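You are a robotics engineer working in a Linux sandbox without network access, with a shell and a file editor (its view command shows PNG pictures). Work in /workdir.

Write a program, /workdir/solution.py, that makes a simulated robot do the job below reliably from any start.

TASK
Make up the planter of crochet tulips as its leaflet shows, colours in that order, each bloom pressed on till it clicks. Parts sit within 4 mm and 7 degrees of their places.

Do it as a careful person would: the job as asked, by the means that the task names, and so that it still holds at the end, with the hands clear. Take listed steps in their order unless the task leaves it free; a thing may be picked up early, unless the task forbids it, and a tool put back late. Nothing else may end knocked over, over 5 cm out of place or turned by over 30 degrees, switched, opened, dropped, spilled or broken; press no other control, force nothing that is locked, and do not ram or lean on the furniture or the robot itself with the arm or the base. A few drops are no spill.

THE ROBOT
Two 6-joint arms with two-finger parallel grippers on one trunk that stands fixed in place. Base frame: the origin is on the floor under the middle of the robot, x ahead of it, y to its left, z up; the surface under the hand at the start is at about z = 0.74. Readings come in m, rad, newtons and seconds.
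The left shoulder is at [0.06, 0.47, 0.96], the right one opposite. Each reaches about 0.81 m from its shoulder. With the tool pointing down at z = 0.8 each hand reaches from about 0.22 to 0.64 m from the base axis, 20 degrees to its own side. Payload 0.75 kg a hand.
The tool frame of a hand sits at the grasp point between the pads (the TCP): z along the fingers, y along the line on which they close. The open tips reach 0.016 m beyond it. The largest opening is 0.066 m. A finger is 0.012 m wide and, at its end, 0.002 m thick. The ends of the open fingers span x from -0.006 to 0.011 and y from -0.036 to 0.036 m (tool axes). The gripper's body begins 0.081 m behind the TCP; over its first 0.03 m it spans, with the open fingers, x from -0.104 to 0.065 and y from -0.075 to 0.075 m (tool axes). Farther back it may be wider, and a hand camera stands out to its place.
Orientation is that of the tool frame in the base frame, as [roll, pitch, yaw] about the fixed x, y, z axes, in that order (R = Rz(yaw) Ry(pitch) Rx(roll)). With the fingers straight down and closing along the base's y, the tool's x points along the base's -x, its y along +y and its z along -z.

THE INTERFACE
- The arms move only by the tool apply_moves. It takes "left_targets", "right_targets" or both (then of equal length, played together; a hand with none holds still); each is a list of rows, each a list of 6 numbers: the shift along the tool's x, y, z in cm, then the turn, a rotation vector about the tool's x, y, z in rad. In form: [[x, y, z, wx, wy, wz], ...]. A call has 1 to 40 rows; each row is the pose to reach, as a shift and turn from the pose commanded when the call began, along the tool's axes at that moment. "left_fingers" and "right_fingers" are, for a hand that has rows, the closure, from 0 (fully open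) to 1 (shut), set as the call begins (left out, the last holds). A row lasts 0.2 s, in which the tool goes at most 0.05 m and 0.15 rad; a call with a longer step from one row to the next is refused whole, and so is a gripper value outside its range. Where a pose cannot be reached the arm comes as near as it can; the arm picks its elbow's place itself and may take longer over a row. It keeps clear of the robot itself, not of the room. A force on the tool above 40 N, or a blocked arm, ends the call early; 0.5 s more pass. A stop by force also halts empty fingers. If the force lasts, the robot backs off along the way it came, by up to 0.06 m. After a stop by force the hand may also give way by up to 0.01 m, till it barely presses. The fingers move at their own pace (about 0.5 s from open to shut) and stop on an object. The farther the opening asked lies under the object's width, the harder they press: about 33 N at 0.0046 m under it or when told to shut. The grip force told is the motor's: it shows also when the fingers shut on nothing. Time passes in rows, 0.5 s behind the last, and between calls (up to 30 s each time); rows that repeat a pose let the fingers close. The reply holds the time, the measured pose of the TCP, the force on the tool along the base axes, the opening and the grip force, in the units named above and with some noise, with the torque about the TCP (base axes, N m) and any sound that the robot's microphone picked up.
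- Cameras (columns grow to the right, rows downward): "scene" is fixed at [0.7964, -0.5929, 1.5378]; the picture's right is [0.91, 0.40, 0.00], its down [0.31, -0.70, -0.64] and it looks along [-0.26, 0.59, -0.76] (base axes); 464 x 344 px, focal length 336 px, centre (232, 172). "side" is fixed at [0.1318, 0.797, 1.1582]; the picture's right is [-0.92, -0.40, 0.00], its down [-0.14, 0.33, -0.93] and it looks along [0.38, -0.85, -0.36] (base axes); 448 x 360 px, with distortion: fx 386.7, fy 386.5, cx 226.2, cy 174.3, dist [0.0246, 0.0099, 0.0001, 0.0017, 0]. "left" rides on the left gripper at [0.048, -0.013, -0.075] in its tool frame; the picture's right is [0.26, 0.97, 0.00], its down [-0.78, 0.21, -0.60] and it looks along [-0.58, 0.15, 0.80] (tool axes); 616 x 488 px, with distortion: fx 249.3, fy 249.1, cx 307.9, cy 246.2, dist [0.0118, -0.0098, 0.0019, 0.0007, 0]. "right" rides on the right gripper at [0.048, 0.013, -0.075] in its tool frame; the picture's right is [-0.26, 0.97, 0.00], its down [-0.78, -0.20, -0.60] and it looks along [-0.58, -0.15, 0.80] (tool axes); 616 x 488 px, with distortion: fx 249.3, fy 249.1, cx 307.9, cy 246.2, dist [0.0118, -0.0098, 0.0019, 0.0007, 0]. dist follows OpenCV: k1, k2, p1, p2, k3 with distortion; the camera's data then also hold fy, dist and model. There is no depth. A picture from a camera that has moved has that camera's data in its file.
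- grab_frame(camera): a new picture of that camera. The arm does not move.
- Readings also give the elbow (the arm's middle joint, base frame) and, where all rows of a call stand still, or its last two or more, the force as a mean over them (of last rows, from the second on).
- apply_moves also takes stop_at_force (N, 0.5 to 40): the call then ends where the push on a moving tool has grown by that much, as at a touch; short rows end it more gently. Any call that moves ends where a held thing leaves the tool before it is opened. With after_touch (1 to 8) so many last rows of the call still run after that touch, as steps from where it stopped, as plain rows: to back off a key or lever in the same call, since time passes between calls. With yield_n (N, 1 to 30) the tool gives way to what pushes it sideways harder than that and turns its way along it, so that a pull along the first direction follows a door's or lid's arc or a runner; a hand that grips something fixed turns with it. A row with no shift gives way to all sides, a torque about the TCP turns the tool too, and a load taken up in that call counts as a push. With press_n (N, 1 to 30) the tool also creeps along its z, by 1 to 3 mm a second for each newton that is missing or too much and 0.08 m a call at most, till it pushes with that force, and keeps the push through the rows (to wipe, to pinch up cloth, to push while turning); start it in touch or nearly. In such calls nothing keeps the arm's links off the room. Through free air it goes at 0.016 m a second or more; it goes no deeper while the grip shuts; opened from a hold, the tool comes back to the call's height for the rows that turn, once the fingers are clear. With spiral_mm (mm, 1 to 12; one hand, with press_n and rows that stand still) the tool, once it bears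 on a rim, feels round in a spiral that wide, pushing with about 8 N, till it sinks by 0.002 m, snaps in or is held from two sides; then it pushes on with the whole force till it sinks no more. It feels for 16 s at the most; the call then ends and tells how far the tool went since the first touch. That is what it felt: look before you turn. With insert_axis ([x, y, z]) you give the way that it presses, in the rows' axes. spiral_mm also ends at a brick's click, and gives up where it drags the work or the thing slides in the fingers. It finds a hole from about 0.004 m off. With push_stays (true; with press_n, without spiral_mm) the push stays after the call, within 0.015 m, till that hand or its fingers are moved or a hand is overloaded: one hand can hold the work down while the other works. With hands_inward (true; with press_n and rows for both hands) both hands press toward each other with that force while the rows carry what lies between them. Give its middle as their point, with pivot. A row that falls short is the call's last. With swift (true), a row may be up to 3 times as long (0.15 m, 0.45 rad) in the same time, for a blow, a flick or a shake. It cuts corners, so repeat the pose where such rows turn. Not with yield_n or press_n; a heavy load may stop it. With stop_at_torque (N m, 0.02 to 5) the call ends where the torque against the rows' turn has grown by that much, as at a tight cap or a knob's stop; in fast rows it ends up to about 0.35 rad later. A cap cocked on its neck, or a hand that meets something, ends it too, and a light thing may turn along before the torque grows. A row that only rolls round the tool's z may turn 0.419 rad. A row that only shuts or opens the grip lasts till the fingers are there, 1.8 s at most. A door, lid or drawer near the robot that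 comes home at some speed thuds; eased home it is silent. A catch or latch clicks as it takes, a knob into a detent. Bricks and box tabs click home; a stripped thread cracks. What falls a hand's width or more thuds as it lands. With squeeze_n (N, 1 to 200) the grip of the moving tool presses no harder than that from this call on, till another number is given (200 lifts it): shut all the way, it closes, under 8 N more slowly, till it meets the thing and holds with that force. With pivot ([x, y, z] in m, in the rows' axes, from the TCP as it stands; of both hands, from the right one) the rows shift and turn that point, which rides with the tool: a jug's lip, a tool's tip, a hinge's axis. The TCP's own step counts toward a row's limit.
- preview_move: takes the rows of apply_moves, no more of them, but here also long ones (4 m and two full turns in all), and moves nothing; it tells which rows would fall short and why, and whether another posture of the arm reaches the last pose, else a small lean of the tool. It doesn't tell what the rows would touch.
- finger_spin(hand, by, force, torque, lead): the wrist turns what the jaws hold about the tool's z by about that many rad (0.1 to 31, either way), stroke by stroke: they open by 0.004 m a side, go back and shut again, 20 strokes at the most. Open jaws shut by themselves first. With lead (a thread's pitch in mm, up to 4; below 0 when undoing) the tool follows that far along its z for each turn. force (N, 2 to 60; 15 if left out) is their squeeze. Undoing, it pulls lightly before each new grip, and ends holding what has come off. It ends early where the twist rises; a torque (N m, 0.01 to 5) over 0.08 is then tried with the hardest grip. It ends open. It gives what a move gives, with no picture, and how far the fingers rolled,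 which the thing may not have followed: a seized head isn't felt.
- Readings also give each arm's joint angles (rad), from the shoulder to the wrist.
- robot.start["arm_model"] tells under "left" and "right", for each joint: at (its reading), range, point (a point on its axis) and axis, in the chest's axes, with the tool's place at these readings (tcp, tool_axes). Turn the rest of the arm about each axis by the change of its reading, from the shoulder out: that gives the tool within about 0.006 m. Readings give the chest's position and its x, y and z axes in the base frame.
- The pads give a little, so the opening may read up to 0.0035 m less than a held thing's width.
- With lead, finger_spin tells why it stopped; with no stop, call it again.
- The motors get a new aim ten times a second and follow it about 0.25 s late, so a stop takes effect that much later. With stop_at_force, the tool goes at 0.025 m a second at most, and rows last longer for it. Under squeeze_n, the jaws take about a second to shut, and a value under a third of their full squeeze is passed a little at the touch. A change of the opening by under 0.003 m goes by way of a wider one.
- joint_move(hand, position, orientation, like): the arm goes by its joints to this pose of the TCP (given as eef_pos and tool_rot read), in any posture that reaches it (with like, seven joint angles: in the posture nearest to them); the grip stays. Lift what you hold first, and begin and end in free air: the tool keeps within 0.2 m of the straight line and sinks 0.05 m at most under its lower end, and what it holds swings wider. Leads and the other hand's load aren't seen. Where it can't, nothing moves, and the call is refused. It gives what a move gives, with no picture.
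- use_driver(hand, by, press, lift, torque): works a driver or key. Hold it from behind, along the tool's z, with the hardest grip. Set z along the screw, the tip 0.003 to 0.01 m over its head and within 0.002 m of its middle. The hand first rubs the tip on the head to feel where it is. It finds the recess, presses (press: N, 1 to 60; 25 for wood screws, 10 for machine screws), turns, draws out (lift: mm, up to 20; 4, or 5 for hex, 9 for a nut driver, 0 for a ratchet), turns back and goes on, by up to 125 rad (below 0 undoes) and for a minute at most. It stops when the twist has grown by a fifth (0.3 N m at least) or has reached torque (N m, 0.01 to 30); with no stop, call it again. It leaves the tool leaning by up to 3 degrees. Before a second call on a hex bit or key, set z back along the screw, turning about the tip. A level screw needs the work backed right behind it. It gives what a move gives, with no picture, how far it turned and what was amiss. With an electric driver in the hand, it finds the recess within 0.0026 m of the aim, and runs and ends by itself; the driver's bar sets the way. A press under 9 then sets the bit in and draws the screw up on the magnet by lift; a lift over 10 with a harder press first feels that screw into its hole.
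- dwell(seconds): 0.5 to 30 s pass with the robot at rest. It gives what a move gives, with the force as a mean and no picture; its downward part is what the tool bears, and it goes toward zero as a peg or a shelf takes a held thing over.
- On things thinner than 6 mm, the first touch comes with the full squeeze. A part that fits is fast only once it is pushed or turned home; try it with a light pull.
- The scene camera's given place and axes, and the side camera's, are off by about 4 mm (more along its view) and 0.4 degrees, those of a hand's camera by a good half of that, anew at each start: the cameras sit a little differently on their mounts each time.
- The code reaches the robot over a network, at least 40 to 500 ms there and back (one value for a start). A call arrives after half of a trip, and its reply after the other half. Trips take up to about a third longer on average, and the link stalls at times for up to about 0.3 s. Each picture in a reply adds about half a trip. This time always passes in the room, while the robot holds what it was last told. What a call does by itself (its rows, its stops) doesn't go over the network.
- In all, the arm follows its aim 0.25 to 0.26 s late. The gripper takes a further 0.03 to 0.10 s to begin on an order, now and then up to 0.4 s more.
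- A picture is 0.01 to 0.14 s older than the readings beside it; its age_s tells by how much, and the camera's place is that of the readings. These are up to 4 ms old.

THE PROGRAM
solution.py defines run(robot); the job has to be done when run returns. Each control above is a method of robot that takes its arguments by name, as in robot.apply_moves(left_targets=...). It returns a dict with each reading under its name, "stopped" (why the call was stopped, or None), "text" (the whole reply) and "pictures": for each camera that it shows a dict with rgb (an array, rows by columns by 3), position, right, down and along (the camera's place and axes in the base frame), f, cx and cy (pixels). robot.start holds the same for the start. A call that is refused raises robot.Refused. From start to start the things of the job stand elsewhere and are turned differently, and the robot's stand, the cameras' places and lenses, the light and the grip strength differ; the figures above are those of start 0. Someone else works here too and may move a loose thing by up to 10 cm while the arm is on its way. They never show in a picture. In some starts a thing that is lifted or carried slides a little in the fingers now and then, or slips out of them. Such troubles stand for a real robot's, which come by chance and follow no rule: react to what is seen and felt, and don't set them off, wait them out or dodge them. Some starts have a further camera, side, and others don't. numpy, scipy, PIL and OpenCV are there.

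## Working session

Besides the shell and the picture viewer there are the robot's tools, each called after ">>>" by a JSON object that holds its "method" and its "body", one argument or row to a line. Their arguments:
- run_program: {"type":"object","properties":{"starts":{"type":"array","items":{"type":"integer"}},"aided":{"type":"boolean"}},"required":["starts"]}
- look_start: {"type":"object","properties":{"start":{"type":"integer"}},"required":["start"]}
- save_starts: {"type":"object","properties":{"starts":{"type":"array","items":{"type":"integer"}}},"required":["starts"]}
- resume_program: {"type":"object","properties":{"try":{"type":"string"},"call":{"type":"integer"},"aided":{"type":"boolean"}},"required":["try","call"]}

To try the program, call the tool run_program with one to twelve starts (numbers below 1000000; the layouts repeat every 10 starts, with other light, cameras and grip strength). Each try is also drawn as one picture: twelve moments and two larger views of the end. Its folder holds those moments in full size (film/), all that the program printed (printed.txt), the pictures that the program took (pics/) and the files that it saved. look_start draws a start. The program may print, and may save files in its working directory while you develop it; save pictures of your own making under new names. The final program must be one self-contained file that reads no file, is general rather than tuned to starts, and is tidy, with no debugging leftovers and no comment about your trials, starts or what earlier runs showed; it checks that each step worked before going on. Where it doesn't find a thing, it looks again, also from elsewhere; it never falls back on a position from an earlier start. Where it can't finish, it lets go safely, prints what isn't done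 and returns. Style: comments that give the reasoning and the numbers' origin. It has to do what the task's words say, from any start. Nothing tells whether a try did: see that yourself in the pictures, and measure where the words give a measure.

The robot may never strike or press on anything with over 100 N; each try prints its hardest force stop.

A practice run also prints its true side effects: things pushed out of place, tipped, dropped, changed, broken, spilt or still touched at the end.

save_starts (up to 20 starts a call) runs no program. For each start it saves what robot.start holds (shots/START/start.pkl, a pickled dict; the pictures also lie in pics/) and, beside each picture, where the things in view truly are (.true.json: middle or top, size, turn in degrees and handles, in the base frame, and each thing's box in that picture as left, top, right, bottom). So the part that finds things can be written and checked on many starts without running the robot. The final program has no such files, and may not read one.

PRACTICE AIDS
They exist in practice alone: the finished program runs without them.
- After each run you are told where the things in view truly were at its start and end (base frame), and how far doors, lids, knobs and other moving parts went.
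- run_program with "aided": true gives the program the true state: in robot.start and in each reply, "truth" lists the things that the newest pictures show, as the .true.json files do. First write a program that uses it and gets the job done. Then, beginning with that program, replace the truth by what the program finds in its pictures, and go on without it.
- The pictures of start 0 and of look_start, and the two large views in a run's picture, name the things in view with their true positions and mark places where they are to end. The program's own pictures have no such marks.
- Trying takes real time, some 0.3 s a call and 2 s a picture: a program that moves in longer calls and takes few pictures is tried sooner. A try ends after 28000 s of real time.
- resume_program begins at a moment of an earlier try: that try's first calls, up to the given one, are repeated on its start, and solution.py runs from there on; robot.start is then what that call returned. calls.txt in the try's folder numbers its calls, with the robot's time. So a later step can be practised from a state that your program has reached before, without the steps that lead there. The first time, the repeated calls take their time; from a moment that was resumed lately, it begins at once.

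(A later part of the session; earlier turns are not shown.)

>>> {"method": "run_program", "body": {
  "starts": [149,151,152,153,154,155,156,157,158,160],
  "aided": true
}}

```text
start 149: the program ran to its end; ended at 1809 s after 883 calls; force stops 0; side effects: none; picture: runs/059_start149/film.png
truly, at the start (base frame, m): clay planter middle [0.565, 0.077, 0.763], turned -91.0 degrees; soil pad middle [0.454, 0.103, 0.766], turned -93.0 degrees; tulip stem middle [0.485, 0.309, 0.814], turned -88.0 degrees; leaf pair middle [0.489, 0.397, 0.776], turned -10.0 degrees; tulip stem middle [0.524, 0.309, 0.814], turned -88.0 degrees; leaf pair middle [0.587, 0.378, 0.776], turned 84.0 degrees; tulip stem middle [0.57, 0.31, 0.814], turned -88.0 degrees; leaf pair middle [0.736, 0.338, 0.776], turned 22.0 degrees; tulip stem middle [0.608, 0.313, 0.814], turned -88.0 degrees; leaf pair middle [0.404, 0.498, 0.776], turned 170.0 degrees; tulip stem middle [0.652, 0.312, 0.814], turned -88.0 degrees; leaf pair middle [0.671, 0.44, 0.776], turned -90.0 degrees; crochet toadstool middle [0.673, 0.166, 0.769], turned -114.0 degrees; tulip bloom middle [0.63, -0.302, 0.76], turned -135.0 degrees; tulip bloom middle [0.391, -0.168, 0.76], turned 75.0 degrees; tulip bloom middle [0.647, -0.024, 0.76], turned 13.0 degrees
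truly, at the end (base frame, m): clay planter middle [0.328, 0.062, 0.763], turned -91.0 degrees; soil pad middle [0.327, 0.062, 0.774], turned -90.0 degrees; tulip stem middle [0.335, -0.013, 0.843], turned 123.0 degrees; leaf pair middle [0.334, 0.086, 0.836], turned -91.0 degrees; tulip stem middle [0.319, 0.037, 0.831], turned 111.0 degrees; leaf pair middle [0.32, 0.137, 0.836], turned 90.0 degrees; tulip stem middle [0.335, 0.087, 0.831], turned 95.0 degrees; leaf pair middle [0.319, 0.038, 0.836], turned -90.0 degrees; tulip stem middle [0.32, 0.137, 0.843], turned 76.0 degrees; leaf pair middle [0.336, 0.187, 0.836], turned 89.0 degrees; tulip stem middle [0.335, 0.187, 0.821], turned -106.0 degrees; leaf pair middle [0.335, -0.012, 0.836], turned -90.0 degrees; crochet toadstool middle [0.318, -0.063, 0.809], turned -100.0 degrees; tulip bloom middle [0.335, 0.187, 0.897], turned -45.0 degrees; tulip bloom middle [0.32, 0.137, 0.919], turned 44.0 degrees; tulip bloom middle [0.335, 0.087, 0.907], turned 3.0 degrees
The leaflet shows, from the left: red, yellow, purple, white, pink
END done=17/17

start 151: the program ran to its end; ended at 2219 s after 941 calls; force stops 0; side effects: none; picture: runs/059_start151/film.png
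truly, at the start (base frame, m): clay planter middle [0.601, 0.064, 0.763], turned 85.0 degrees; soil pad middle [0.485, 0.097, 0.766], turned -96.0 degrees; tulip stem middle [0.51, 0.31, 0.814], turned -90.0 degrees; leaf pair middle [0.288, 0.41, 0.776], turned -72.0 degrees; tulip stem middle [0.549, 0.309, 0.814], turned -90.0 degrees; leaf pair middle [0.451, 0.423, 0.776], turned -60.0 degrees; tulip stem middle [0.595, 0.307, 0.814], turned -90.0 degrees; leaf pair middle [0.39, 0.31, 0.776], turned 175.0 degrees; tulip stem middle [0.633, 0.308, 0.814], turned -90.0 degrees; leaf pair middle [0.744, 0.375, 0.776], turned -23.0 degrees; tulip stem middle [0.677, 0.305, 0.814], turned -90.0 degrees; leaf pair middle [0.615, 0.446, 0.776], turned -19.0 degrees; crochet toadstool middle [0.385, 0.078, 0.769], turned 136.0 degrees; tulip bloom middle [0.642, -0.243, 0.76], turned -20.0 degrees; tulip bloom middle [0.406, -0.049, 0.76], turned 102.0 degrees; tulip bloom middle [0.444, -0.116, 0.76], turned -36.0 degrees
truly, at the end (base frame, m): clay planter middle [0.527, 0.065, 0.763], turned 101.0 degrees; soil pad middle [0.527, 0.064, 0.774], turned 102.0 degrees; tulip stem middle [0.55, -0.008, 0.843], turned 177.0 degrees; leaf pair middle [0.55, -0.007, 0.836], turned -78.0 degrees; tulip stem middle [0.524, 0.038, 0.831], turned 158.0 degrees; leaf pair middle [0.51, 0.188, 0.836], turned 102.0 degrees; tulip stem middle [0.529, 0.09, 0.832], turned 168.0 degrees; leaf pair middle [0.53, 0.09, 0.836], turned 102.0 degrees; tulip stem middle [0.504, 0.136, 0.843], turned 147.0 degrees; leaf pair middle [0.525, 0.038, 0.836], turned 102.0 degrees; tulip stem middle [0.51, 0.188, 0.821], turned -170.0 degrees; leaf pair middle [0.505, 0.136, 0.836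], turned -79.0 degrees; crochet toadstool middle [0.544, -0.06, 0.809], turned 179.0 degrees; tulip bloom middle [0.51, 0.188, 0.897], turned -174.0 degrees; tulip bloom middle [0.504, 0.136, 0.919], turned 25.0 degrees; tulip bloom middle [0.527, 0.089, 0.907], turned 22.0 degrees
The leaflet shows, from the left: red, yellow, purple, white, pink
Trouble: something keeps the hand from the leaf pair.
END done=17/17

start 152: the program ran to its end; ended at 1997 s after 884 calls; force stops 0; side effects: none; picture: runs/059_start152/film.png
truly, at the start (base frame, m): clay planter middle [0.444, 0.168, 0.763], turned 176.0 degrees; soil pad middle [0.441, -0.073, 0.766], turned 21.0 degrees; tulip stem middle [0.45, 0.268, 0.814], turned -87.0 degrees; leaf pair middle [0.233, 0.22, 0.776], turned -113.0 degrees; tulip stem middle [0.489, 0.269, 0.814], turned -87.0 degrees; leaf pair middle [0.614, 0.403, 0.776], turned -87.0 degrees; tulip stem middle [0.535, 0.269, 0.814], turned -87.0 degrees; leaf pair middle [0.663, 0.153, 0.776], turned -31.0 degrees; tulip stem middle [0.573, 0.273, 0.814], turned -87.0 degrees; leaf pair middle [0.483, 0.363, 0.776], turned 136.0 degrees; tulip stem middle [0.617, 0.272, 0.814], turned -87.0 degrees; leaf pair middle [0.764, 0.476, 0.776], turned 132.0 degrees; crochet toadstool middle [0.712, 0.357, 0.769], turned 106.0 degrees; tulip bloom middle [0.592, 0.06, 0.76], turned 83.0 degrees; tulip bloom middle [0.677, -0.156, 0.76], turned -151.0 degrees; tulip bloom middle [0.576, -0.259, 0.76], turned 87.0 degrees
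truly, at the end (base frame, m): clay planter middle [0.402, 0.08, 0.763], turned -169.0 degrees; soil pad middle [0.402, 0.079, 0.774], turned 11.0 degrees; tulip stem middle [0.526, 0.095, 0.821], turned 163.0 degrees; leaf pair middle [0.332, 0.056, 0.836], turned 11.0 degrees; tulip stem middle [0.475, 0.101, 0.843], turned -97.0 degrees; leaf pair middle [0.428, 0.076, 0.836], turned -169.0 degrees; tulip stem middle [0.429, 0.076, 0.831], turned -94.0 degrees; leaf pair middle [0.377, 0.081, 0.836], turned 11.0 degrees; tulip stem middle [0.376, 0.081, 0.832], turned -93.0 degrees; leaf pair middle [0.527, 0.095, 0.836], turned 13.0 degrees; tulip stem middle [0.331, 0.056, 0.843], turned -97.0 degrees; leaf pair middle [0.474, 0.101, 0.836], turned 12.0 degrees; crochet toadstool middle [0.278, 0.062, 0.809], turned 164.0 degrees; tulip bloom middle [0.526, 0.095, 0.897], turned 123.0 degrees; tulip bloom middle [0.475, 0.101, 0.919], turned -77.0 degrees; tulip bloom middle [0.429, 0.076, 0.907], turned -172.0 degrees
The leaflet shows, from the left: red, yellow, purple, white, pink
END done=17/17

start 153: the program ran to its end; ended at 2741 s after 1097 calls; force stops 0; side effects: none; picture: runs/059_start153/film.png
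truly, at the start (base frame, m): clay planter middle [0.614, 0.125, 0.763], turned -92.0 degrees; soil pad middle [0.443, 0.074, 0.766], turned 88.0 degrees; tulip stem middle [0.442, 0.349, 0.814], turned -96.0 degrees; leaf pair middle [0.43, 0.582, 0.776], turned -70.0 degrees; tulip stem middle [0.481, 0.343, 0.814], turned -96.0 degrees; leaf pair middle [0.449, 0.495, 0.776], turned -157.0 degrees; tulip stem middle [0.527, 0.337, 0.814], turned -96.0 degrees; leaf pair middle [0.782, 0.479, 0.776], turned 158.0 degrees; tulip stem middle [0.565, 0.334, 0.814], turned -96.0 degrees; leaf pair middle [0.713, 0.41, 0.776], turned 2.0 degrees; tulip stem middle [0.608, 0.327, 0.814], turned -96.0 degrees; leaf pair middle [0.555, 0.427, 0.776], turned -130.0 degrees; crochet toadstool middle [0.517, 0.222, 0.769], turned -120.0 degrees; tulip bloom middle [0.282, 0.041, 0.76], turned 172.0 degrees; tulip bloom middle [0.726, -0.18, 0.76], turned 17.0 degrees; tulip bloom middle [0.49, -0.265, 0.76], turned 145.0 degrees
truly, at the end (base frame, m): clay planter middle [0.436, 0.044, 0.763], turned -106.0 degrees; soil pad middle [0.436, 0.045, 0.774], turned 74.0 degrees; tulip stem middle [0.423, -0.03, 0.843], turned 130.0 degrees; leaf pair middle [0.423, -0.03, 0.836], turned -107.0 degrees; tulip stem middle [0.421, 0.023, 0.831], turned 119.0 degrees; leaf pair middle [0.451, 0.066, 0.836], turned 74.0 degrees; tulip stem middle [0.451, 0.066, 0.831], turned 122.0 degrees; leaf pair middle [0.422, 0.023, 0.836], turned 74.0 degrees; tulip stem middle [0.479, 0.162, 0.821], turned 137.0 degrees; leaf pair middle [0.449, 0.118, 0.836], turned -106.0 degrees; tulip stem middle [0.449, 0.119, 0.843], turned -133.0 degrees; leaf pair middle [0.479, 0.162, 0.836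], turned 74.0 degrees; crochet toadstool middle [0.393, -0.073, 0.809], turned -148.0 degrees; tulip bloom middle [0.479, 0.162, 0.897], turned -133.0 degrees; tulip bloom middle [0.449, 0.119, 0.919], turned 46.0 degrees; tulip bloom middle [0.451, 0.066, 0.907], turned 119.0 degrees
The leaflet shows, from the left: red, yellow, purple, white, pink
The red bloom has left its place.
Trouble: the red bloom is not where it was.
END done=17/17

start 154: the program ran to its end; ended at 1745 s after 857 calls; force stops 0; side effects: none; picture: runs/059_start154/film.png
truly, at the start (base frame, m): clay planter middle [0.573, 0.125, 0.763], turned -84.0 degrees; soil pad middle [0.354, 0.069, 0.766], turned -96.0 degrees; tulip stem middle [0.52, 0.367, 0.814], turned -85.0 degrees; leaf pair middle [0.355, 0.431, 0.776], turned 179.0 degrees; tulip stem middle [0.559, 0.369, 0.814], turned -85.0 degrees; leaf pair middle [0.625, 0.471, 0.776], turned 77.0 degrees; tulip stem middle [0.605, 0.372, 0.814], turned -85.0 degrees; leaf pair middle [0.438, 0.556, 0.776], turned -121.0 degrees; tulip stem middle [0.643, 0.376, 0.814], turned -85.0 degrees; leaf pair middle [0.685, 0.568, 0.776], turned -90.0 degrees; tulip stem middle [0.687, 0.377, 0.814], turned -85.0 degrees; leaf pair middle [0.675, 0.281, 0.776], turned 137.0 degrees; crochet toadstool middle [0.423, 0.267, 0.769], turned 83.0 degrees; tulip bloom middle [0.678, 0.066, 0.76], turned -35.0 degrees; tulip bloom middle [0.478, 0.071, 0.76], turned 116.0 degrees; tulip bloom middle [0.449, -0.131, 0.76], turned -20.0 degrees
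truly, at the end (base frame, m): clay planter middle [0.345, 0.122, 0.763], turned -84.0 degrees; soil pad middle [0.344, 0.122, 0.774], turned -84.0 degrees; tulip stem middle [0.359, 0.048, 0.843], turned 101.0 degrees; leaf pair middle [0.338, 0.247, 0.836], turned 94.0 degrees; tulip stem middle [0.338, 0.096, 0.831], turned 82.0 degrees; leaf pair middle [0.36, 0.049, 0.836], turned 97.0 degrees; tulip stem middle [0.349, 0.148, 0.831], turned 80.0 degrees; leaf pair middle [0.329, 0.196, 0.836], turned -83.0 degrees; tulip stem middle [0.328, 0.196, 0.843], turned 71.0 degrees; leaf pair middle [0.35, 0.147, 0.836], turned 96.0 degrees; tulip stem middle [0.339, 0.247, 0.821], turned -119.0 degrees; leaf pair middle [0.339, 0.096, 0.836], turned 94.0 degrees; crochet toadstool middle [0.349, -0.003, 0.809], turned 100.0 degrees; tulip bloom middle [0.339, 0.247, 0.897], turned -149.0 degrees; tulip bloom middle [0.328, 0.196, 0.919], turned -131.0 degrees; tulip bloom middle [0.349, 0.148, 0.907], turned 45.0 degrees
The leaflet shows, from the left: red, yellow, purple, white, pink
Trouble: the hand missed the leaf pair.
END done=17/17

start 155: the program ran to its end; ended at 2104 s after 1008 calls; force stops 0; side effects: none; picture: runs/059_start155/film.png
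truly, at the start (base frame, m): clay planter middle [0.59, -0.024, 0.763], turned 88.0 degrees; soil pad middle [0.339, -0.002, 0.766], turned 9.0 degrees; tulip stem middle [0.478, 0.177, 0.814], turned -90.0 degrees; leaf pair middle [0.345, 0.363, 0.776], turned -59.0 degrees; tulip stem middle [0.517, 0.176, 0.814], turned -90.0 degrees; leaf pair middle [0.304, 0.205, 0.776], turned -84.0 degrees; tulip stem middle [0.563, 0.174, 0.814], turned -90.0 degrees; leaf pair middle [0.734, 0.217, 0.776], turned 3.0 degrees; tulip stem middle [0.601, 0.176, 0.814], turned -90.0 degrees; leaf pair middle [0.547, 0.349, 0.776], turned 93.0 degrees; tulip stem middle [0.645, 0.173, 0.814], turned -90.0 degrees; leaf pair middle [0.676, 0.344, 0.776], turned 12.0 degrees; crochet toadstool middle [0.438, 0.11, 0.769], turned 42.0 degrees; tulip bloom middle [0.301, -0.261, 0.76], turned 16.0 degrees; tulip bloom middle [0.329, -0.117, 0.76], turned 115.0 degrees; tulip bloom middle [0.441, -0.404, 0.76], turned 166.0 degrees
truly, at the end (base frame, m): clay planter middle [0.522, -0.028, 0.763], turned 73.0 degrees; soil pad middle [0.522, -0.027, 0.774], turned 72.0 degrees; tulip stem middle [0.507, -0.101, 0.843], turned -153.0 degrees; leaf pair middle [0.538, -0.006, 0.836], turned 73.0 degrees; tulip stem middle [0.507, -0.048, 0.831], turned -138.0 degrees; leaf pair middle [0.508, -0.102, 0.836], turned -107.0 degrees; tulip stem middle [0.537, -0.005, 0.832], turned -123.0 degrees; leaf pair middle [0.508, -0.049, 0.836], turned 73.0 degrees; tulip stem middle [0.568, 0.09, 0.821], turned -79.0 degrees; leaf pair middle [0.568, 0.09, 0.836], turned 73.0 degrees; tulip stem middle [0.537, 0.047, 0.843], turned -62.0 degrees; leaf pair middle [0.538, 0.047,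 0.836], turned -107.0 degrees; crochet toadstool middle [0.477, -0.144, 0.809], turned 118.0 degrees; tulip bloom middle [0.568, 0.09, 0.897], turned -80.0 degrees; tulip bloom middle [0.537, 0.047, 0.919], turned 176.0 degrees; tulip bloom middle [0.536, -0.003, 0.907], turned -105.0 degrees
The leaflet shows, from the left: red, yellow, purple, white, pink
The yellow bloom has left its place.
Trouble: the yellow bloom is not where it was.
END done=16/17

start 156: the program ran to its end; ended at 1991 s after 977 calls; force stops 0; side effects: none; picture: runs/059_start156/film.png
truly, at the start (base frame, m): clay planter middle [0.615, -0.139, 0.763], turned -83.0 degrees; soil pad middle [0.486, -0.126, 0.766], turned -97.0 degrees; tulip stem middle [0.489, 0.164, 0.814], turned -87.0 degrees; leaf pair middle [0.47, 0.248, 0.776], turned 45.0 degrees; tulip stem middle [0.528, 0.164, 0.814], turned -87.0 degrees; leaf pair middle [0.354, 0.034, 0.776], turned 88.0 degrees; tulip stem middle [0.574, 0.165, 0.814], turned -87.0 degrees; leaf pair middle [0.337, 0.167, 0.776], turned -29.0 degrees; tulip stem middle [0.612, 0.168, 0.814], turned -87.0 degrees; leaf pair middle [0.511, 0.362, 0.776], turned 134.0 degrees; tulip stem middle [0.655, 0.168, 0.814], turned -87.0 degrees; leaf pair middle [0.728, 0.273, 0.776], turned 161.0 degrees; crochet toadstool middle [0.582, 0.278, 0.769], turned -56.0 degrees; tulip bloom middle [0.344, -0.325, 0.76], turned -48.0 degrees; tulip bloom middle [0.278, -0.172, 0.76], turned -99.0 degrees; tulip bloom middle [0.306, -0.059, 0.76], turned 17.0 degrees
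truly, at the end (base frame, m): clay planter middle [0.544, -0.028, 0.763], turned -128.0 degrees; soil pad middle [0.544, -0.027, 0.774], turned 52.0 degrees; tulip stem middle [0.504, -0.091, 0.843], turned -145.0 degrees; leaf pair middle [0.584, 0.036, 0.836], turned 52.0 degrees; tulip stem middle [0.566, -0.013, 0.831], turned -127.0 degrees; leaf pair middle [0.566, -0.013, 0.836], turned 52.0 degrees; tulip stem middle [0.628, 0.066, 0.821], turned -119.0 degrees; leaf pair middle [0.628, 0.066, 0.836], turned -128.0 degrees; tulip stem middle [0.522, -0.042, 0.831], turned -175.0 degrees; leaf pair middle [0.504, -0.091, 0.836], turned -132.0 degrees; tulip stem middle [0.584, 0.037, 0.843], turned -116.0 degrees; leaf pair middle [0.522, -0.042, 0.836], turned -128.0 degrees; crochet toadstool middle [0.46, -0.12, 0.809], turned -5.0 degrees; tulip bloom middle [0.628, 0.066, 0.897], turned -100.0 degrees; tulip bloom middle [0.584, 0.037, 0.919], turned 151.0 degrees; tulip bloom middle [0.566, -0.013, 0.907], turned -103.0 degrees
The leaflet shows, from the left: red, yellow, purple, white, pink
END done=17/17

start 157: the program ran to its end; ended at 1719 s after 877 calls; force stops 0; side effects: none; picture: runs/059_start157/film.png
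truly, at the start (base frame, m): clay planter middle [0.566, -0.049, 0.763], turned -90.0 degrees; soil pad middle [0.37, -0.101, 0.766], turned 90.0 degrees; tulip stem middle [0.484, 0.203, 0.814], turned -95.0 degrees; leaf pair middle [0.315, 0.316, 0.776], turned 87.0 degrees; tulip stem middle [0.523, 0.198, 0.814], turned -95.0 degrees; leaf pair middle [0.417, 0.376, 0.776], turned -30.0 degrees; tulip stem middle [0.569, 0.193, 0.814], turned -95.0 degrees; leaf pair middle [0.758, 0.277, 0.776], turned 51.0 degrees; tulip stem middle [0.607, 0.192, 0.814], turned -95.0 degrees; leaf pair middle [0.209, 0.154, 0.776], turned -130.0 degrees; tulip stem middle [0.65, 0.185, 0.814], turned -95.0 degrees; leaf pair middle [0.641, 0.388, 0.776], turned -10.0 degrees; crochet toadstool middle [0.557, 0.272, 0.769], turned 133.0 degrees; tulip bloom middle [0.488, -0.346, 0.76], turned -44.0 degrees; tulip bloom middle [0.443, -0.244, 0.76], turned -79.0 degrees; tulip bloom middle [0.639, -0.07, 0.76], turned 5.0 degrees
truly, at the end (base frame, m): clay planter middle [0.391, -0.006, 0.763], turned -120.0 degrees; soil pad middle [0.393, -0.007, 0.774], turned 60.0 degrees; tulip stem middle [0.362, -0.075, 0.843], turned -153.0 degrees; leaf pair middle [0.424, 0.062, 0.836], turned 60.0 degrees; tulip stem middle [0.373, -0.024, 0.831], turned 145.0 degrees; leaf pair middle [0.463, 0.098, 0.836], turned 60.0 degrees; tulip stem middle [0.412, 0.011, 0.831], turned 139.0 degrees; leaf pair middle [0.412, 0.011, 0.836], turned 59.0 degrees; tulip stem middle [0.462, 0.098, 0.821], turned 145.0 degrees; leaf pair middle [0.373, -0.024, 0.836], turned 60.0 degrees; tulip stem middle [0.423, 0.062, 0.843], turned -109.0 degrees; leaf pair middle [0.362, -0.076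, 0.836], turned 63.0 degrees; crochet toadstool middle [0.323, -0.111, 0.809], turned 86.0 degrees; tulip bloom middle [0.462, 0.098, 0.897], turned -104.0 degrees; tulip bloom middle [0.423, 0.062, 0.919], turned 160.0 degrees; tulip bloom middle [0.412, 0.011, 0.907], turned 78.0 degrees
The leaflet shows, from the left: red, yellow, purple, white, pink
Trouble: the purple bloom did not go in.
END done=17/17

start 158: the program ran to its end; ended at 2079 s after 1052 calls; force stops 0; side effects: none; picture: runs/059_start158/film.png
truly, at the start (base frame, m): clay planter middle [0.552, -0.06, 0.763], turned 96.0 degrees; soil pad middle [0.445, 0.05, 0.766], turned -90.0 degrees; tulip stem middle [0.471, 0.261, 0.814], turned -94.0 degrees; leaf pair middle [0.522, 0.429, 0.776], turned 74.0 degrees; tulip stem middle [0.51, 0.258, 0.814], turned -94.0 degrees; leaf pair middle [0.532, 0.152, 0.776], turned 177.0 degrees; tulip stem middle [0.556, 0.253, 0.814], turned -94.0 degrees; leaf pair middle [0.292, 0.219, 0.776], turned 61.0 degrees; tulip stem middle [0.594, 0.252, 0.814], turned -94.0 degrees; leaf pair middle [0.623, 0.383, 0.776], turned -104.0 degrees; tulip stem middle [0.637, 0.246, 0.814], turned -94.0 degrees; leaf pair middle [0.382, 0.434, 0.776], turned 154.0 degrees; crochet toadstool middle [0.676, 0.141, 0.769], turned -6.0 degrees; tulip bloom middle [0.674, -0.175, 0.76], turned 35.0 degrees; tulip bloom middle [0.384, -0.167, 0.76], turned -82.0 degrees; tulip bloom middle [0.674, 0.052, 0.76], turned -55.0 degrees
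truly, at the end (base frame, m): clay planter middle [0.377, 0.001, 0.763], turned 65.0 degrees; soil pad middle [0.377, 0.001, 0.774], turned -115.0 degrees; tulip stem middle [0.353, -0.07, 0.843], turned 134.0 degrees; leaf pair middle [0.353, -0.07, 0.836], turned 66.0 degrees; tulip stem middle [0.359, -0.018, 0.831], turned 123.0 degrees; leaf pair middle [0.395, 0.02, 0.836], turned -116.0 degrees; tulip stem middle [0.395, 0.021, 0.831], turned 125.0 degrees; leaf pair middle [0.36, -0.018, 0.836], turned 66.0 degrees; tulip stem middle [0.437, 0.112, 0.821], turned 142.0 degrees; leaf pair middle [0.401, 0.072, 0.836], turned -114.0 degrees; tulip stem middle [0.401, 0.073, 0.843], turned -38.0 degrees; leaf pair middle [0.437, 0.112, 0.836], turned 66.0 degrees; crochet toadstool middle [0.318, -0.109, 0.809], turned -7.0 degrees; tulip bloom middle [0.437, 0.112, 0.897], turned 35.0 degrees; tulip bloom middle [0.401, 0.073, 0.919], turned -137.0 degrees; tulip bloom middle [0.395, 0.021, 0.907], turned -7.0 degrees
The leaflet shows, from the left: red, yellow, purple, white, pink
The planter has left its place.
Trouble: the planter is not where it was.
END done=17/17

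start 160: the program ran to its end; ended at 1561 s after 825 calls; force stops 0; side effects: none; picture: runs/059_start160/film.png
truly, at the start (base frame, m): clay planter middle [0.561, -0.028, 0.763], turned -94.0 degrees; soil pad middle [0.449, -0.031, 0.766], turned -95.0 degrees; tulip stem middle [0.484, 0.174, 0.814], turned -87.0 degrees; leaf pair middle [0.385, 0.372, 0.776], turned 102.0 degrees; tulip stem middle [0.524, 0.174, 0.814], turned -87.0 degrees; leaf pair middle [0.629, 0.311, 0.776], turned 122.0 degrees; tulip stem middle [0.57, 0.175, 0.814], turned -87.0 degrees; leaf pair middle [0.752, 0.286, 0.776], turned -144.0 degrees; tulip stem middle [0.608, 0.178, 0.814], turned -87.0 degrees; leaf pair middle [0.435, 0.265, 0.776], turned -83.0 degrees; tulip stem middle [0.651, 0.177, 0.814], turned -87.0 degrees; leaf pair middle [0.543, 0.359, 0.776], turned -13.0 degrees; crochet toadstool middle [0.364, 0.16, 0.769], turned 75.0 degrees; tulip bloom middle [0.646, -0.225, 0.76], turned 17.0 degrees; tulip bloom middle [0.481, -0.249, 0.76], turned 111.0 degrees; tulip bloom middle [0.545, -0.307, 0.76], turned 111.0 degrees
truly, at the end (base frame, m): clay planter middle [0.449, -0.031, 0.763], turned -110.0 degrees; soil pad middle [0.449, -0.032, 0.774], turned -110.0 degrees; tulip stem middle [0.431, -0.105, 0.843], turned -141.0 degrees; leaf pair middle [0.431, -0.106, 0.836], turned -110.0 degrees; tulip stem middle [0.433, -0.052, 0.831], turned -123.0 degrees; leaf pair middle [0.466, -0.011, 0.836], turned 70.0 degrees; tulip stem middle [0.465, -0.011, 0.831], turned 176.0 degrees; leaf pair middle [0.434, -0.053, 0.836], turned -109.0 degrees; tulip stem middle [0.5, 0.083, 0.821], turned -108.0 degrees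; leaf pair middle [0.468, 0.041, 0.836], turned 70.0 degrees; tulip stem middle [0.467, 0.042, 0.843], turned -32.0 degrees; leaf pair middle [0.5, 0.083, 0.836], turned 71.0 degrees; crochet toadstool middle [0.399, -0.146, 0.809], turned 119.0 degrees; tulip bloom middle [0.5, 0.083, 0.897], turned 69.0 degrees; tulip bloom middle [0.467, 0.042, 0.919], turned -72.0 degrees; tulip bloom middle [0.465, -0.011, 0.907], turned -119.0 degrees
The leaflet shows, from the left: red, yellow, purple, white, pink
END done=17/17
```

```bash
cd /workdir; grep "CHECK 13\|adjust\|plumb\|settled" runs/059_start155/log.txt | cut -c1-200 | tail -40; tail -15 runs/059_start155/printed.txt | cut -c1-220
```

```text
[651 1272s]   plumb [-0.6  1.   1.2] -> [0.2 0.5 2.3]
[784 1560s]   plumb [1.6 1.7 1.1] -> [0.4 0.7 0.9]
[830 1636s]   plumb [3.5 0.6 1. ] -> [-0.  -0.4  0.9]
[834 1641s]   CHECK 13 purple bloom 0.4 False [-2.3  2.6  0.7] [-1.2 -0.8  0. ] truth [0.536, -0.004, 0.907] d[-2.2 -1.5 -2.3] yaw-105.0 tilt1 z[0.887, 0.928]
[841 1659s]   CHECK 13 purple bloom 0.4 True [-0.5  1.9  0.1] [-0.9 -0.7 -0. ] truth [0.536, -0.004, 0.907] d[-2.6 -1.1 -0.9] yaw-105.0 tilt1 z[0.887, 0.928]
[863 1699s]   plumb [ 1.5 -0.4 -0.1] -> [0.9 0.1 0.1]
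[892 1755s]   plumb [0.7 0.1 0. ] -> [0.2 0.1 0.1]
[912 1813s]   CHECK 13 purple bloom 0.3 False [-1.7  2.2  0.7] [-0.9 -0.9  0. ] truth [0.536, -0.004, 0.907] d[-2.2 -1.3 -1.6] yaw-105.0 tilt1 z[0.887, 0.928]
[916 1832s]   CHECK 13 purple bloom 0.5 False [-2.2  2.3  0.7] [-0.7 -1.   0. ] truth [0.536, -0.004, 0.907] d[-2.  -1.3 -1.3] yaw-105.0 tilt1 z[0.887, 0.928]
[920 1846s]   CHECK 13 purple bloom 0.4 False [-1.9  2.3  0.7] [-1.  -1.1 -0. ] truth [0.536, -0.004, 0.907] d[-2.  -1.5 -1.3] yaw-105.0 tilt1 z[0.887, 0.928]
[924 1861s]   CHECK 13 purple bloom 0.4 False [-2.   2.4  0.7] [-1. -1. -0.] truth [0.536, -0.004, 0.907] d[-2.1 -1.4 -1.3] yaw-105.0 tilt1 z[0.887, 0.928]
[928 1875s]   CHECK 13 purple bloom 0.5 False [-2.1  2.   0.4] [-0.8 -1.3 -0. ] truth [0.536, -0.004, 0.907] d[-1.8 -1.4 -1.3] yaw-105.0 tilt1 z[0.887, 0.928]
[932 1889s]   CHECK 13 purple bloom 0.5 False [-2.2  2.1  0.5] [-0.9 -1.3  0. ] truth [0.536, -0.004, 0.907] d[-1.6 -1.4 -1.3] yaw-105.0 tilt1 z[0.887, 0.928]
[936 1904s]   CHECK 13 purple bloom 0.5 False [-2.3  2.1  0.7] [-0.8 -1.1  0. ] truth [0.536, -0.004, 0.907] d[-1.7 -1.5 -1.3] yaw-105.0 tilt1 z[0.887, 0.928]
[940 1918s]   CHECK 13 purple bloom 0.5 False [-2.1  2.2  0.7] [-0.6 -1.1  0. ] truth [0.536, -0.004, 0.907] d[-1.9 -1.2 -1.3] yaw-105.0 tilt1 z[0.887, 0.928]
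[954 1965s]   CHECK 13 purple bloom 0.4 False [-2.4  2.4  0.9] [-1.  -1.3  0. ] truth [0.536, -0.004, 0.907] d[-2.  -1.5 -1.4] yaw-105.0 tilt1 z[0.887, 0.928]
[1007 2093s]   CHECK 13 purple bloom 0.4 False [-2.3  3.   1.3] [-1.3 -1.1  0. ] truth [0.536, -0.003, 0.907] d[-2.2 -1.2 -1.6] yaw-105.0 tilt1 z[0.886, 0.928]
The leaflet shows, from the left: red, yellow, purple, white, pink
The yellow bloom has left its place.
Trouble: the yellow bloom is not where it was.
END done=16/17
```

```bash
cd /workdir; cat src/85_run.py
```

```text
# ----------------------------------------------------------------------------
# The job
# ----------------------------------------------------------------------------

MOST_MOVES, MOST_TROUBLES = 120, 30  # the job takes 17 moves, and as many again for rests and checks


class Job(Planner):
    def __init__(self, robot):
        super().__init__(robot)
        self.inspected = None  # the step before which all earlier work has been looked over
        self.made_room = set()  # pairs of a part and the one for which it has been moved aside

    def carry_out(self, move, part, slot=None):
        if not move.arm:
            raise Trouble(f"there is no way to move the {part.kind.name}")
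        if move.arm.held is not part:
            self.take(part, move)
        if move.spoilt:
            return
        if move.last:
            self.fit_in(move, slot)
        else:
            self.set_down(move.arm, move.target)

    def prepare(self):
        """Make one move toward having the planter at its site and room around it. Returns whether one was needed."""
        in_the_way = self.in_the_way()
        if in_the_way:
            move, part = self.plan_aside(in_the_way)
            if move.arm or self.path and any(swept(part, self.path) for part in in_the_way):
                self.carry_out(move, part)
                return True
        if self.path and misfit(PLANTER_KIND, self.planter.pose, self.path[-1]) < 5:
            self.path = None
        if self.path:
            self.drag(*self.plan_drag())
        return bool(self.path)

    def fill(self, step):
        """Make one move toward filling a step's slots."""
        kinds = dict.fromkeys(slot.kind for slot in step if not slot.part)
        for slot in [slot for kind in kinds for slot in self.open_slots(kind)]:
            move, part = self.plan(self.loose(slot.kind), slot)
            if move.arm:
                return self.carry_out(move, part, slot)
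        # Other parts stand too close to these, or they lie awkwardly.
        wanted = [part for kind in kinds for part in self.loose(kind)]
        places = np.array([part.pose.p for part in wanted])
        gaps = {part: level_gaps(part.skin, places, 0.15).min() for part in self.movable() if part not in wanted}
        for neighbour in sorted(gaps, key=gaps.get):
            if gaps[neighbour] >= 0.15 or (neighbour, wanted[0]) in self.made_room:
                continue
            self.made_room.add((neighbour, wanted[0]))
            move = self.plan_aside([neighbour])[0]
            if move.arm:
                return self.carry_out(move, neighbour)
        for part in wanted:
            move = self.plan_rough(part)
            if move.arm:
                return self.take(part, move)
        for part in wanted:
            part.lost = True  # it may lie otherwise than it seemed to
        raise Trouble(f"there is no way to fit the {part.kind.name}")

    def go_on_with(self, arm, step):
        """Move the part that a hand still holds. One that keeps missing is set down, to be taken anew."""
        part = arm.held
        self.park(arm.other)
        slots = [slot for slot in self.open_slots(part.kind) if slot in step and not self.path]
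        for slot in slots + [None] if arm.misses < 4 else [None] + slots:
            move = (self.plan([part], slot) if slot else self.plan_aside([part]))[0]
            if move.arm:
                return self.carry_out(move, part, slot)
        self.put_away(arm)

    def correct(self, slot):
        """Adjust a part that seems to sit badly, if a second look agrees."""
        slot.corrections += 1
        self.inspect([slot])
        if not slot.done:
            if slot.clicked:  # where a tulip sinks to tells on which side of its foot it was let go
                slot.bias = 0.7 * slot.bias - 0.8 * MM * unit(slot.lean)
            move, self.inspected = self.plan_adjusting(slot), None
            if move.arm:
                self.adjust(slot, move)

    def advance(self):
        """Make the next move. Returns whether anything was left to do."""
        step = next((step for step in self.steps if not all(slot.settled for slot in step)), [])
        holder = next((arm for arm in self.arms if arm.held), None)
        askew = next((slot for slot in step if slot.part and not slot.settled), None)
        if holder:
            self.go_on_with(holder, step)
        elif askew:
            self.correct(askew)
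        elif step != self.inspected:  # parts may have been brushed or have sunk aside; a stem sits well if its bloom does
            self.inspected = step
            self.inspect([slot for later in self.steps[2:] for slot in later if slot.part])
        elif not step:
            return False
        elif self.pad.fitted or not self.prepare():
            self.fill(step)
        return True

    def inspect(self, slots):
        """Measure the parts in these slots anew, from two sides and from so far that the pad shows too."""
        views, spots = [], []
        for slot in slots:
            spot = np.r_[slot.plumb.p[:2], self.pad.pose.place(HOLES[0])[2]]
            if all(length(spot - other) > 70 * MM for other in spots):  # a picture takes in the next holes too
                spots.append(spot)
                arm, eyes = min(self.arms, key=lambda arm: length(arm.chain.shoulder - spot)), []
                self.park(arm.other)
                for _ in range(2):
                    views.append(self.watch(arm, spot + np.outer([0, 60, 120], UP) * MM, eyes, 0.2, self.parts))
                    eyes.append(views[-1].pose.p)
        for slot in slots:
            self.check(slot, views)

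    def begin(self):
        """Calibrate, find the kit and read the leaflet."""
        colours = read_leaflet(self.survey()) or read_leaflet(self.tour((0.04, 0, -0.02)))
        if not colours:
            raise Hopeless("the leaflet can't be read")
        print("The leaflet shows, from the left:", ", ".join(colours))
        self.lay_out(colours)

    def work(self):
        troubles = 0
        for _ in range(MOST_MOVES):
            try:
                self.decided &= not self.planter.lost
                if self.planter.lost or not any(arm.held for arm in self.arms):
                    self.search()
                if not self.decided and not self.pad.fitted:
                    self.choose_site()
                if not self.advance():
                    return
            except Trouble as trouble:
                print(f"Trouble: {trouble}.")
                troubles += 1
                if troubles > MOST_TROUBLES:
                    break
                for arm in sorted(self.arms, key=lambda arm: arm.held is not None):
                    self.retreat(arm)
        raise Hopeless("too much went wrong")

    def put_away(self, arm):
        """Put a held part down on the nearest free spot, just as it hangs in the fingers."""
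        part, pose = arm.held, arm.tool @ arm.grip
        rest = Pose(-(part.kind.shape.corners @ pose.R[2]).min() * UP, pose.R)
        stop = Stop(self.space(arm), part.kind, self.resting_places(part, [rest])[0],
                    [Hold(arm.grip.inverse(), arm.hold.width)], SETTING_RISE)
        self.set_down(arm, stop.places[stop.best()[:2]])

    def finish(self):
        """Leave the hands empty and clear of everything."""
        for arm in self.arms:
            with contextlib.suppress(Trouble):
                if arm.held:
                    self.put_away(arm)
            with contextlib.suppress(Trouble):
                if arm.held:
                    self.let_go(arm)
            self.retreat(arm)


def run(robot):
    job = Job(robot)
    try:
        job.begin()
        job.work()
    except (Hopeless, Trouble) as reason:
        print(f"Giving up: {reason}.")
    finally:
        job.finish()
    undone = [slot.kind.name for slot in job.slots if not slot.done] if job.slots else ["all parts"]
    print("Not fitted as they should be: " + ", ".join(undone) if undone else "The planter is made up.")
```

```bash
cd /workdir; grep -n "CHECK" -B12 -A6 dev/j.py | cut -c1-200 | head -60; grep -n "def check" -A60 src/70_handling.py | cut -c1-170; grep -n "def plan_adjusting" -A28 src/80_job.py | cut -c1-170
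```

```text
27-        m=super().plan_rough(part)
28-        if m.arm: t=m.source@m.hold.tool; log('MOVE rough',part.kind.name,m.arm.side,'%.1f d%.1f w%.0f'%(m.cost,m.hold.dislike,m.hold.width/MM),'from',part.pose.p*100,'h%d t%d'%(np.arctan2(t.R[1,2]
29-        return m
30-    def drag(s,m,path): log('MOVE drag',m.arm.side,path.p[-1]*100); super().drag(m,path); log('  dragged',s.planter.pose.p*100,yaw_of(s.planter.pose)/DEG,_err(s.planter))
31-    def adjust(s,slot,m):
32-        t=m.source@m.hold.tool; log('MOVE adjust',s.slots.index(slot),slot.kind.name,m.arm.side,'%.1f'%m.cost,'h%d t%d'%(np.arctan2(t.R[1,2],t.R[0,2])/DEG,m.hold.tilt)); DEV.adj=getattr(DEV,'adj',0
33-        if DEV.adj>globals().get('MOST_ADJ',16): raise Hopeless('dev: adjusts')
34-        super().adjust(slot,m)
35-    def check(s,slot,views):
36-        r=super().check(slot,views); p=slot.part
37-        seat=slot.plumb
38-        m=p.kind.shape.middle*UP*p.kind.clicks
39:        log('  CHECK',s.slots.index(slot),p.kind.name,'%.1f'%(r/MM),slot.done,(p.pose.place(m)-seat.place(m))/MM,rotvec_of(p.kind.like(p.pose,seat).R@seat.R.T)/DEG,_err(p)); return r
40-    def tip_in(s,arm,slot,seat):
41-        st=arm.straight
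42-        def t(*a,**k):
43-            st(*a,**k); g=a[0]@arm.grip; h=arm.tool@arm.grip; log('  tip',(h.p-g.p)/MM@seat.R,rotvec_of(h.R@g.R.T)/DEG@seat.R,DEV.last.get(arm.side+'_contact_force'))
44-        arm.straight=t
45-        try: return super().tip_in(arm,slot,seat)
--
67-    def d():
68-        F=DEV.last.get(self.side+'_contact_force'); T.append('%.1f/%s'%((self.tool.place(point)-bottom)[2]/MM,F and '%.0f'%F[2])); return done()
69-    try: _lower(self,point,bottom,force,step,d,axis)
70-    finally:
71-        if force>2: log('  lower',*T)
72-Arm.lower=_l
73-def find_ck(robot):
74-    t=robot.start['time_s']
75-    if t<1: return None
76-    best=None
77-    for f in sorted(glob.glob('/workdir/runs/*/log.txt')):
78-        for l in open(f):
79:            if 'CHECKPOINT' in l and abs(float(l.split()[1][:-2])-t)<0.6:
80-                c=os.path.basename(os.path.dirname(f))+'/ck%s.pkl'%l.split()[3]
81-                d=pickle.load(open('/workdir/runs/'+c,'rb')); s=d['state']
82-                e=sum(np.abs(Chain(d['start'],side).read(robot.start,side)-a['aim']).max() for side,a in zip(('left','right'),s['arms']))
83-                if best is None or e<best[0]: best=e,c
84-    log('RESUME',best); return best[1]
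85-def run(robot):
288:    def check(self, slot, views):
289-        """Measure the part in a slot and note whether it sits well. Returns the measure's error, inf if it wasn't seen."""
290-        part, middle = slot.part, slot.kind.shape.middle
291-        if part is self.pad:  # it may have stuck on its way down
292-            guess = replace(self.guess(part, 3), spread=spread((3, 3, 6), (2.5, 2.5, 1.2)))
293-            fit_widely([guess], views, 6 * MM)
294-        else:
295-            # One that was let go too high may have sunk since, and a stem's sides look the same at any height.
296-            guess, rise = self.planted_guess(part, 3), max(part.pose.p[2] - slot.plumb.p[2], 0)
297-            poses = guess.pose.shifted(-np.outer(np.linspace(0, rise, int(rise / (5 * MM)) + 2), UP))
298-            tries = [replace(guess, pose=poses[k]) for k in range(len(poses.p))]
299-            for other in tries:
300-                fit([other], views, 6 * MM)
301-            guess.pose = poses[np.argmax([other.agreement for other in tries])]
302-            self.fit_over_pad([guess], views, 6 * MM)
303-        if guess.agreement < SEEN_WELL:
304-            return np.inf
305-        part.pose = part.kind.like(guess.pose, part.pose)
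306-        seat = Pose(np.r_[part.pose.p[:2], slot.plumb.p[2]], slot.plumb.R)  # what takes it holds it sideways
307-        slot.done = misfit(part.kind, part.pose, seat) < 1
308-        if slot.done and part.kind is STEM_KIND:  # the hole's floor tells its height better than its small top does
309-            part.pose = part.pose.shifted(seat.p - part.pose.p)
310-        if part.kind.clicks:  # the click tells its height, and the stem its tilt
311-            slot.done = slot.clicked and length(slot.lean) < LEAN_LIMIT
312-        return guess.doubt(middle)
313-
314-    def adjust(self, slot, move):
315-        """Take hold of a part that is in its slot, but askew or too high, and put it right."""
316-        arm, kind = move.arm, slot.kind
317-        self.link.pressing = slot if kind.clicks else None
318-        self.grasp(slot.part, move)
319-        if move.hold.rough:  # the jaws have turned it as they shut
320-            arm.grip = move.hold.tool.inverse() @ move.source.inverse() @ move.target
321-            return self.leave(arm, slot, slot.part)
322-        try:
323-            own, way_out = self.look(arm), arm.chain.solve(stacked([arm.tool, backed_off(arm.tool, WITHDRAWAL)]))
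324-            self.measure_grip(arm, [own, self.watch(arm.other, slot.part.skin[::20], [own.pose.p], 0.15, [], way_out)])
325-            if not slot.clicked:  # lifted a little, it turns without dragging the pad along
326-                pose = arm.tool @ arm.grip
327-                goal = Pose(pose.p + 2 * MM * UP, kind.like(slot.pose, pose).R)
328-                arm.straight(goal @ arm.grip.inverse(), stride=0.003, relax=False)
329-            self.push_home(arm, slot)
330-        except Trouble as trouble:
331-            print(f"While adjusting the {kind.name}: {trouble}.")
332-        self.leave(arm, slot, slot.part)
280:    def plan_adjusting(self, slot):
281-        """The move that takes a slot's part as it sits and leaves it as it should sit, in the little room that there is."""
282-        part, holds = slot.part, [hold for hold in slot.kind.holds if hold.fits]
283-        poses = stacked([part.pose, part.kind.like(slot.plumb, part.pose)])
284-        stops = [Stop(space, part.kind, poses, holds, rise=0) for space in self.spaces([part])]
285-        while True:
286-            costs = np.array([stop.cost.sum(0) for stop in stops]) + [hold.dislike for hold in holds]
287-            side, turned, hold = np.unravel_index(costs.argmin(), costs.shape)
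288-            stop, ways = stops[side], [(place, turned, hold) for place in range(2)]
289-            if np.isinf(costs.min()):
290-                return self.plan_turning(slot) if part.kind is LEAVES_KIND else Move()
291-            if stop.checked.issuperset(ways):
292-                return Move(costs.min(), stop.arm, holds[hold], stop.places[0, turned], away=stop.away, spare=stop.spare)
293-            for way in ways:
294-                stop.check(way)
295-
296-    def open_slots(self, kind):
297-        """A kind's empty slots, in an order that keeps the filled ones out of the hand's way."""
298-        slots = [slot for slot in self.slots if slot.kind is kind and not slot.part]
299-        shoulder, site = self.arms[int(self.rack.pose.p[1] < 0)].chain.shoulder, self.site
300-        if kind is LEAVES_KIND:  # the far row first, since the hand comes from across
301-            ahead = site.R[:, 1] * np.sign(site.R[:, 1] @ (site.p - shoulder))
302-            return sorted(slots, key=lambda slot: -round(ahead @ (slot.planned(site).p - site.p) / (8 * MM)))
303-        return sorted(slots, key=lambda slot: -length(slot.planned(site).p - shoulder))
```

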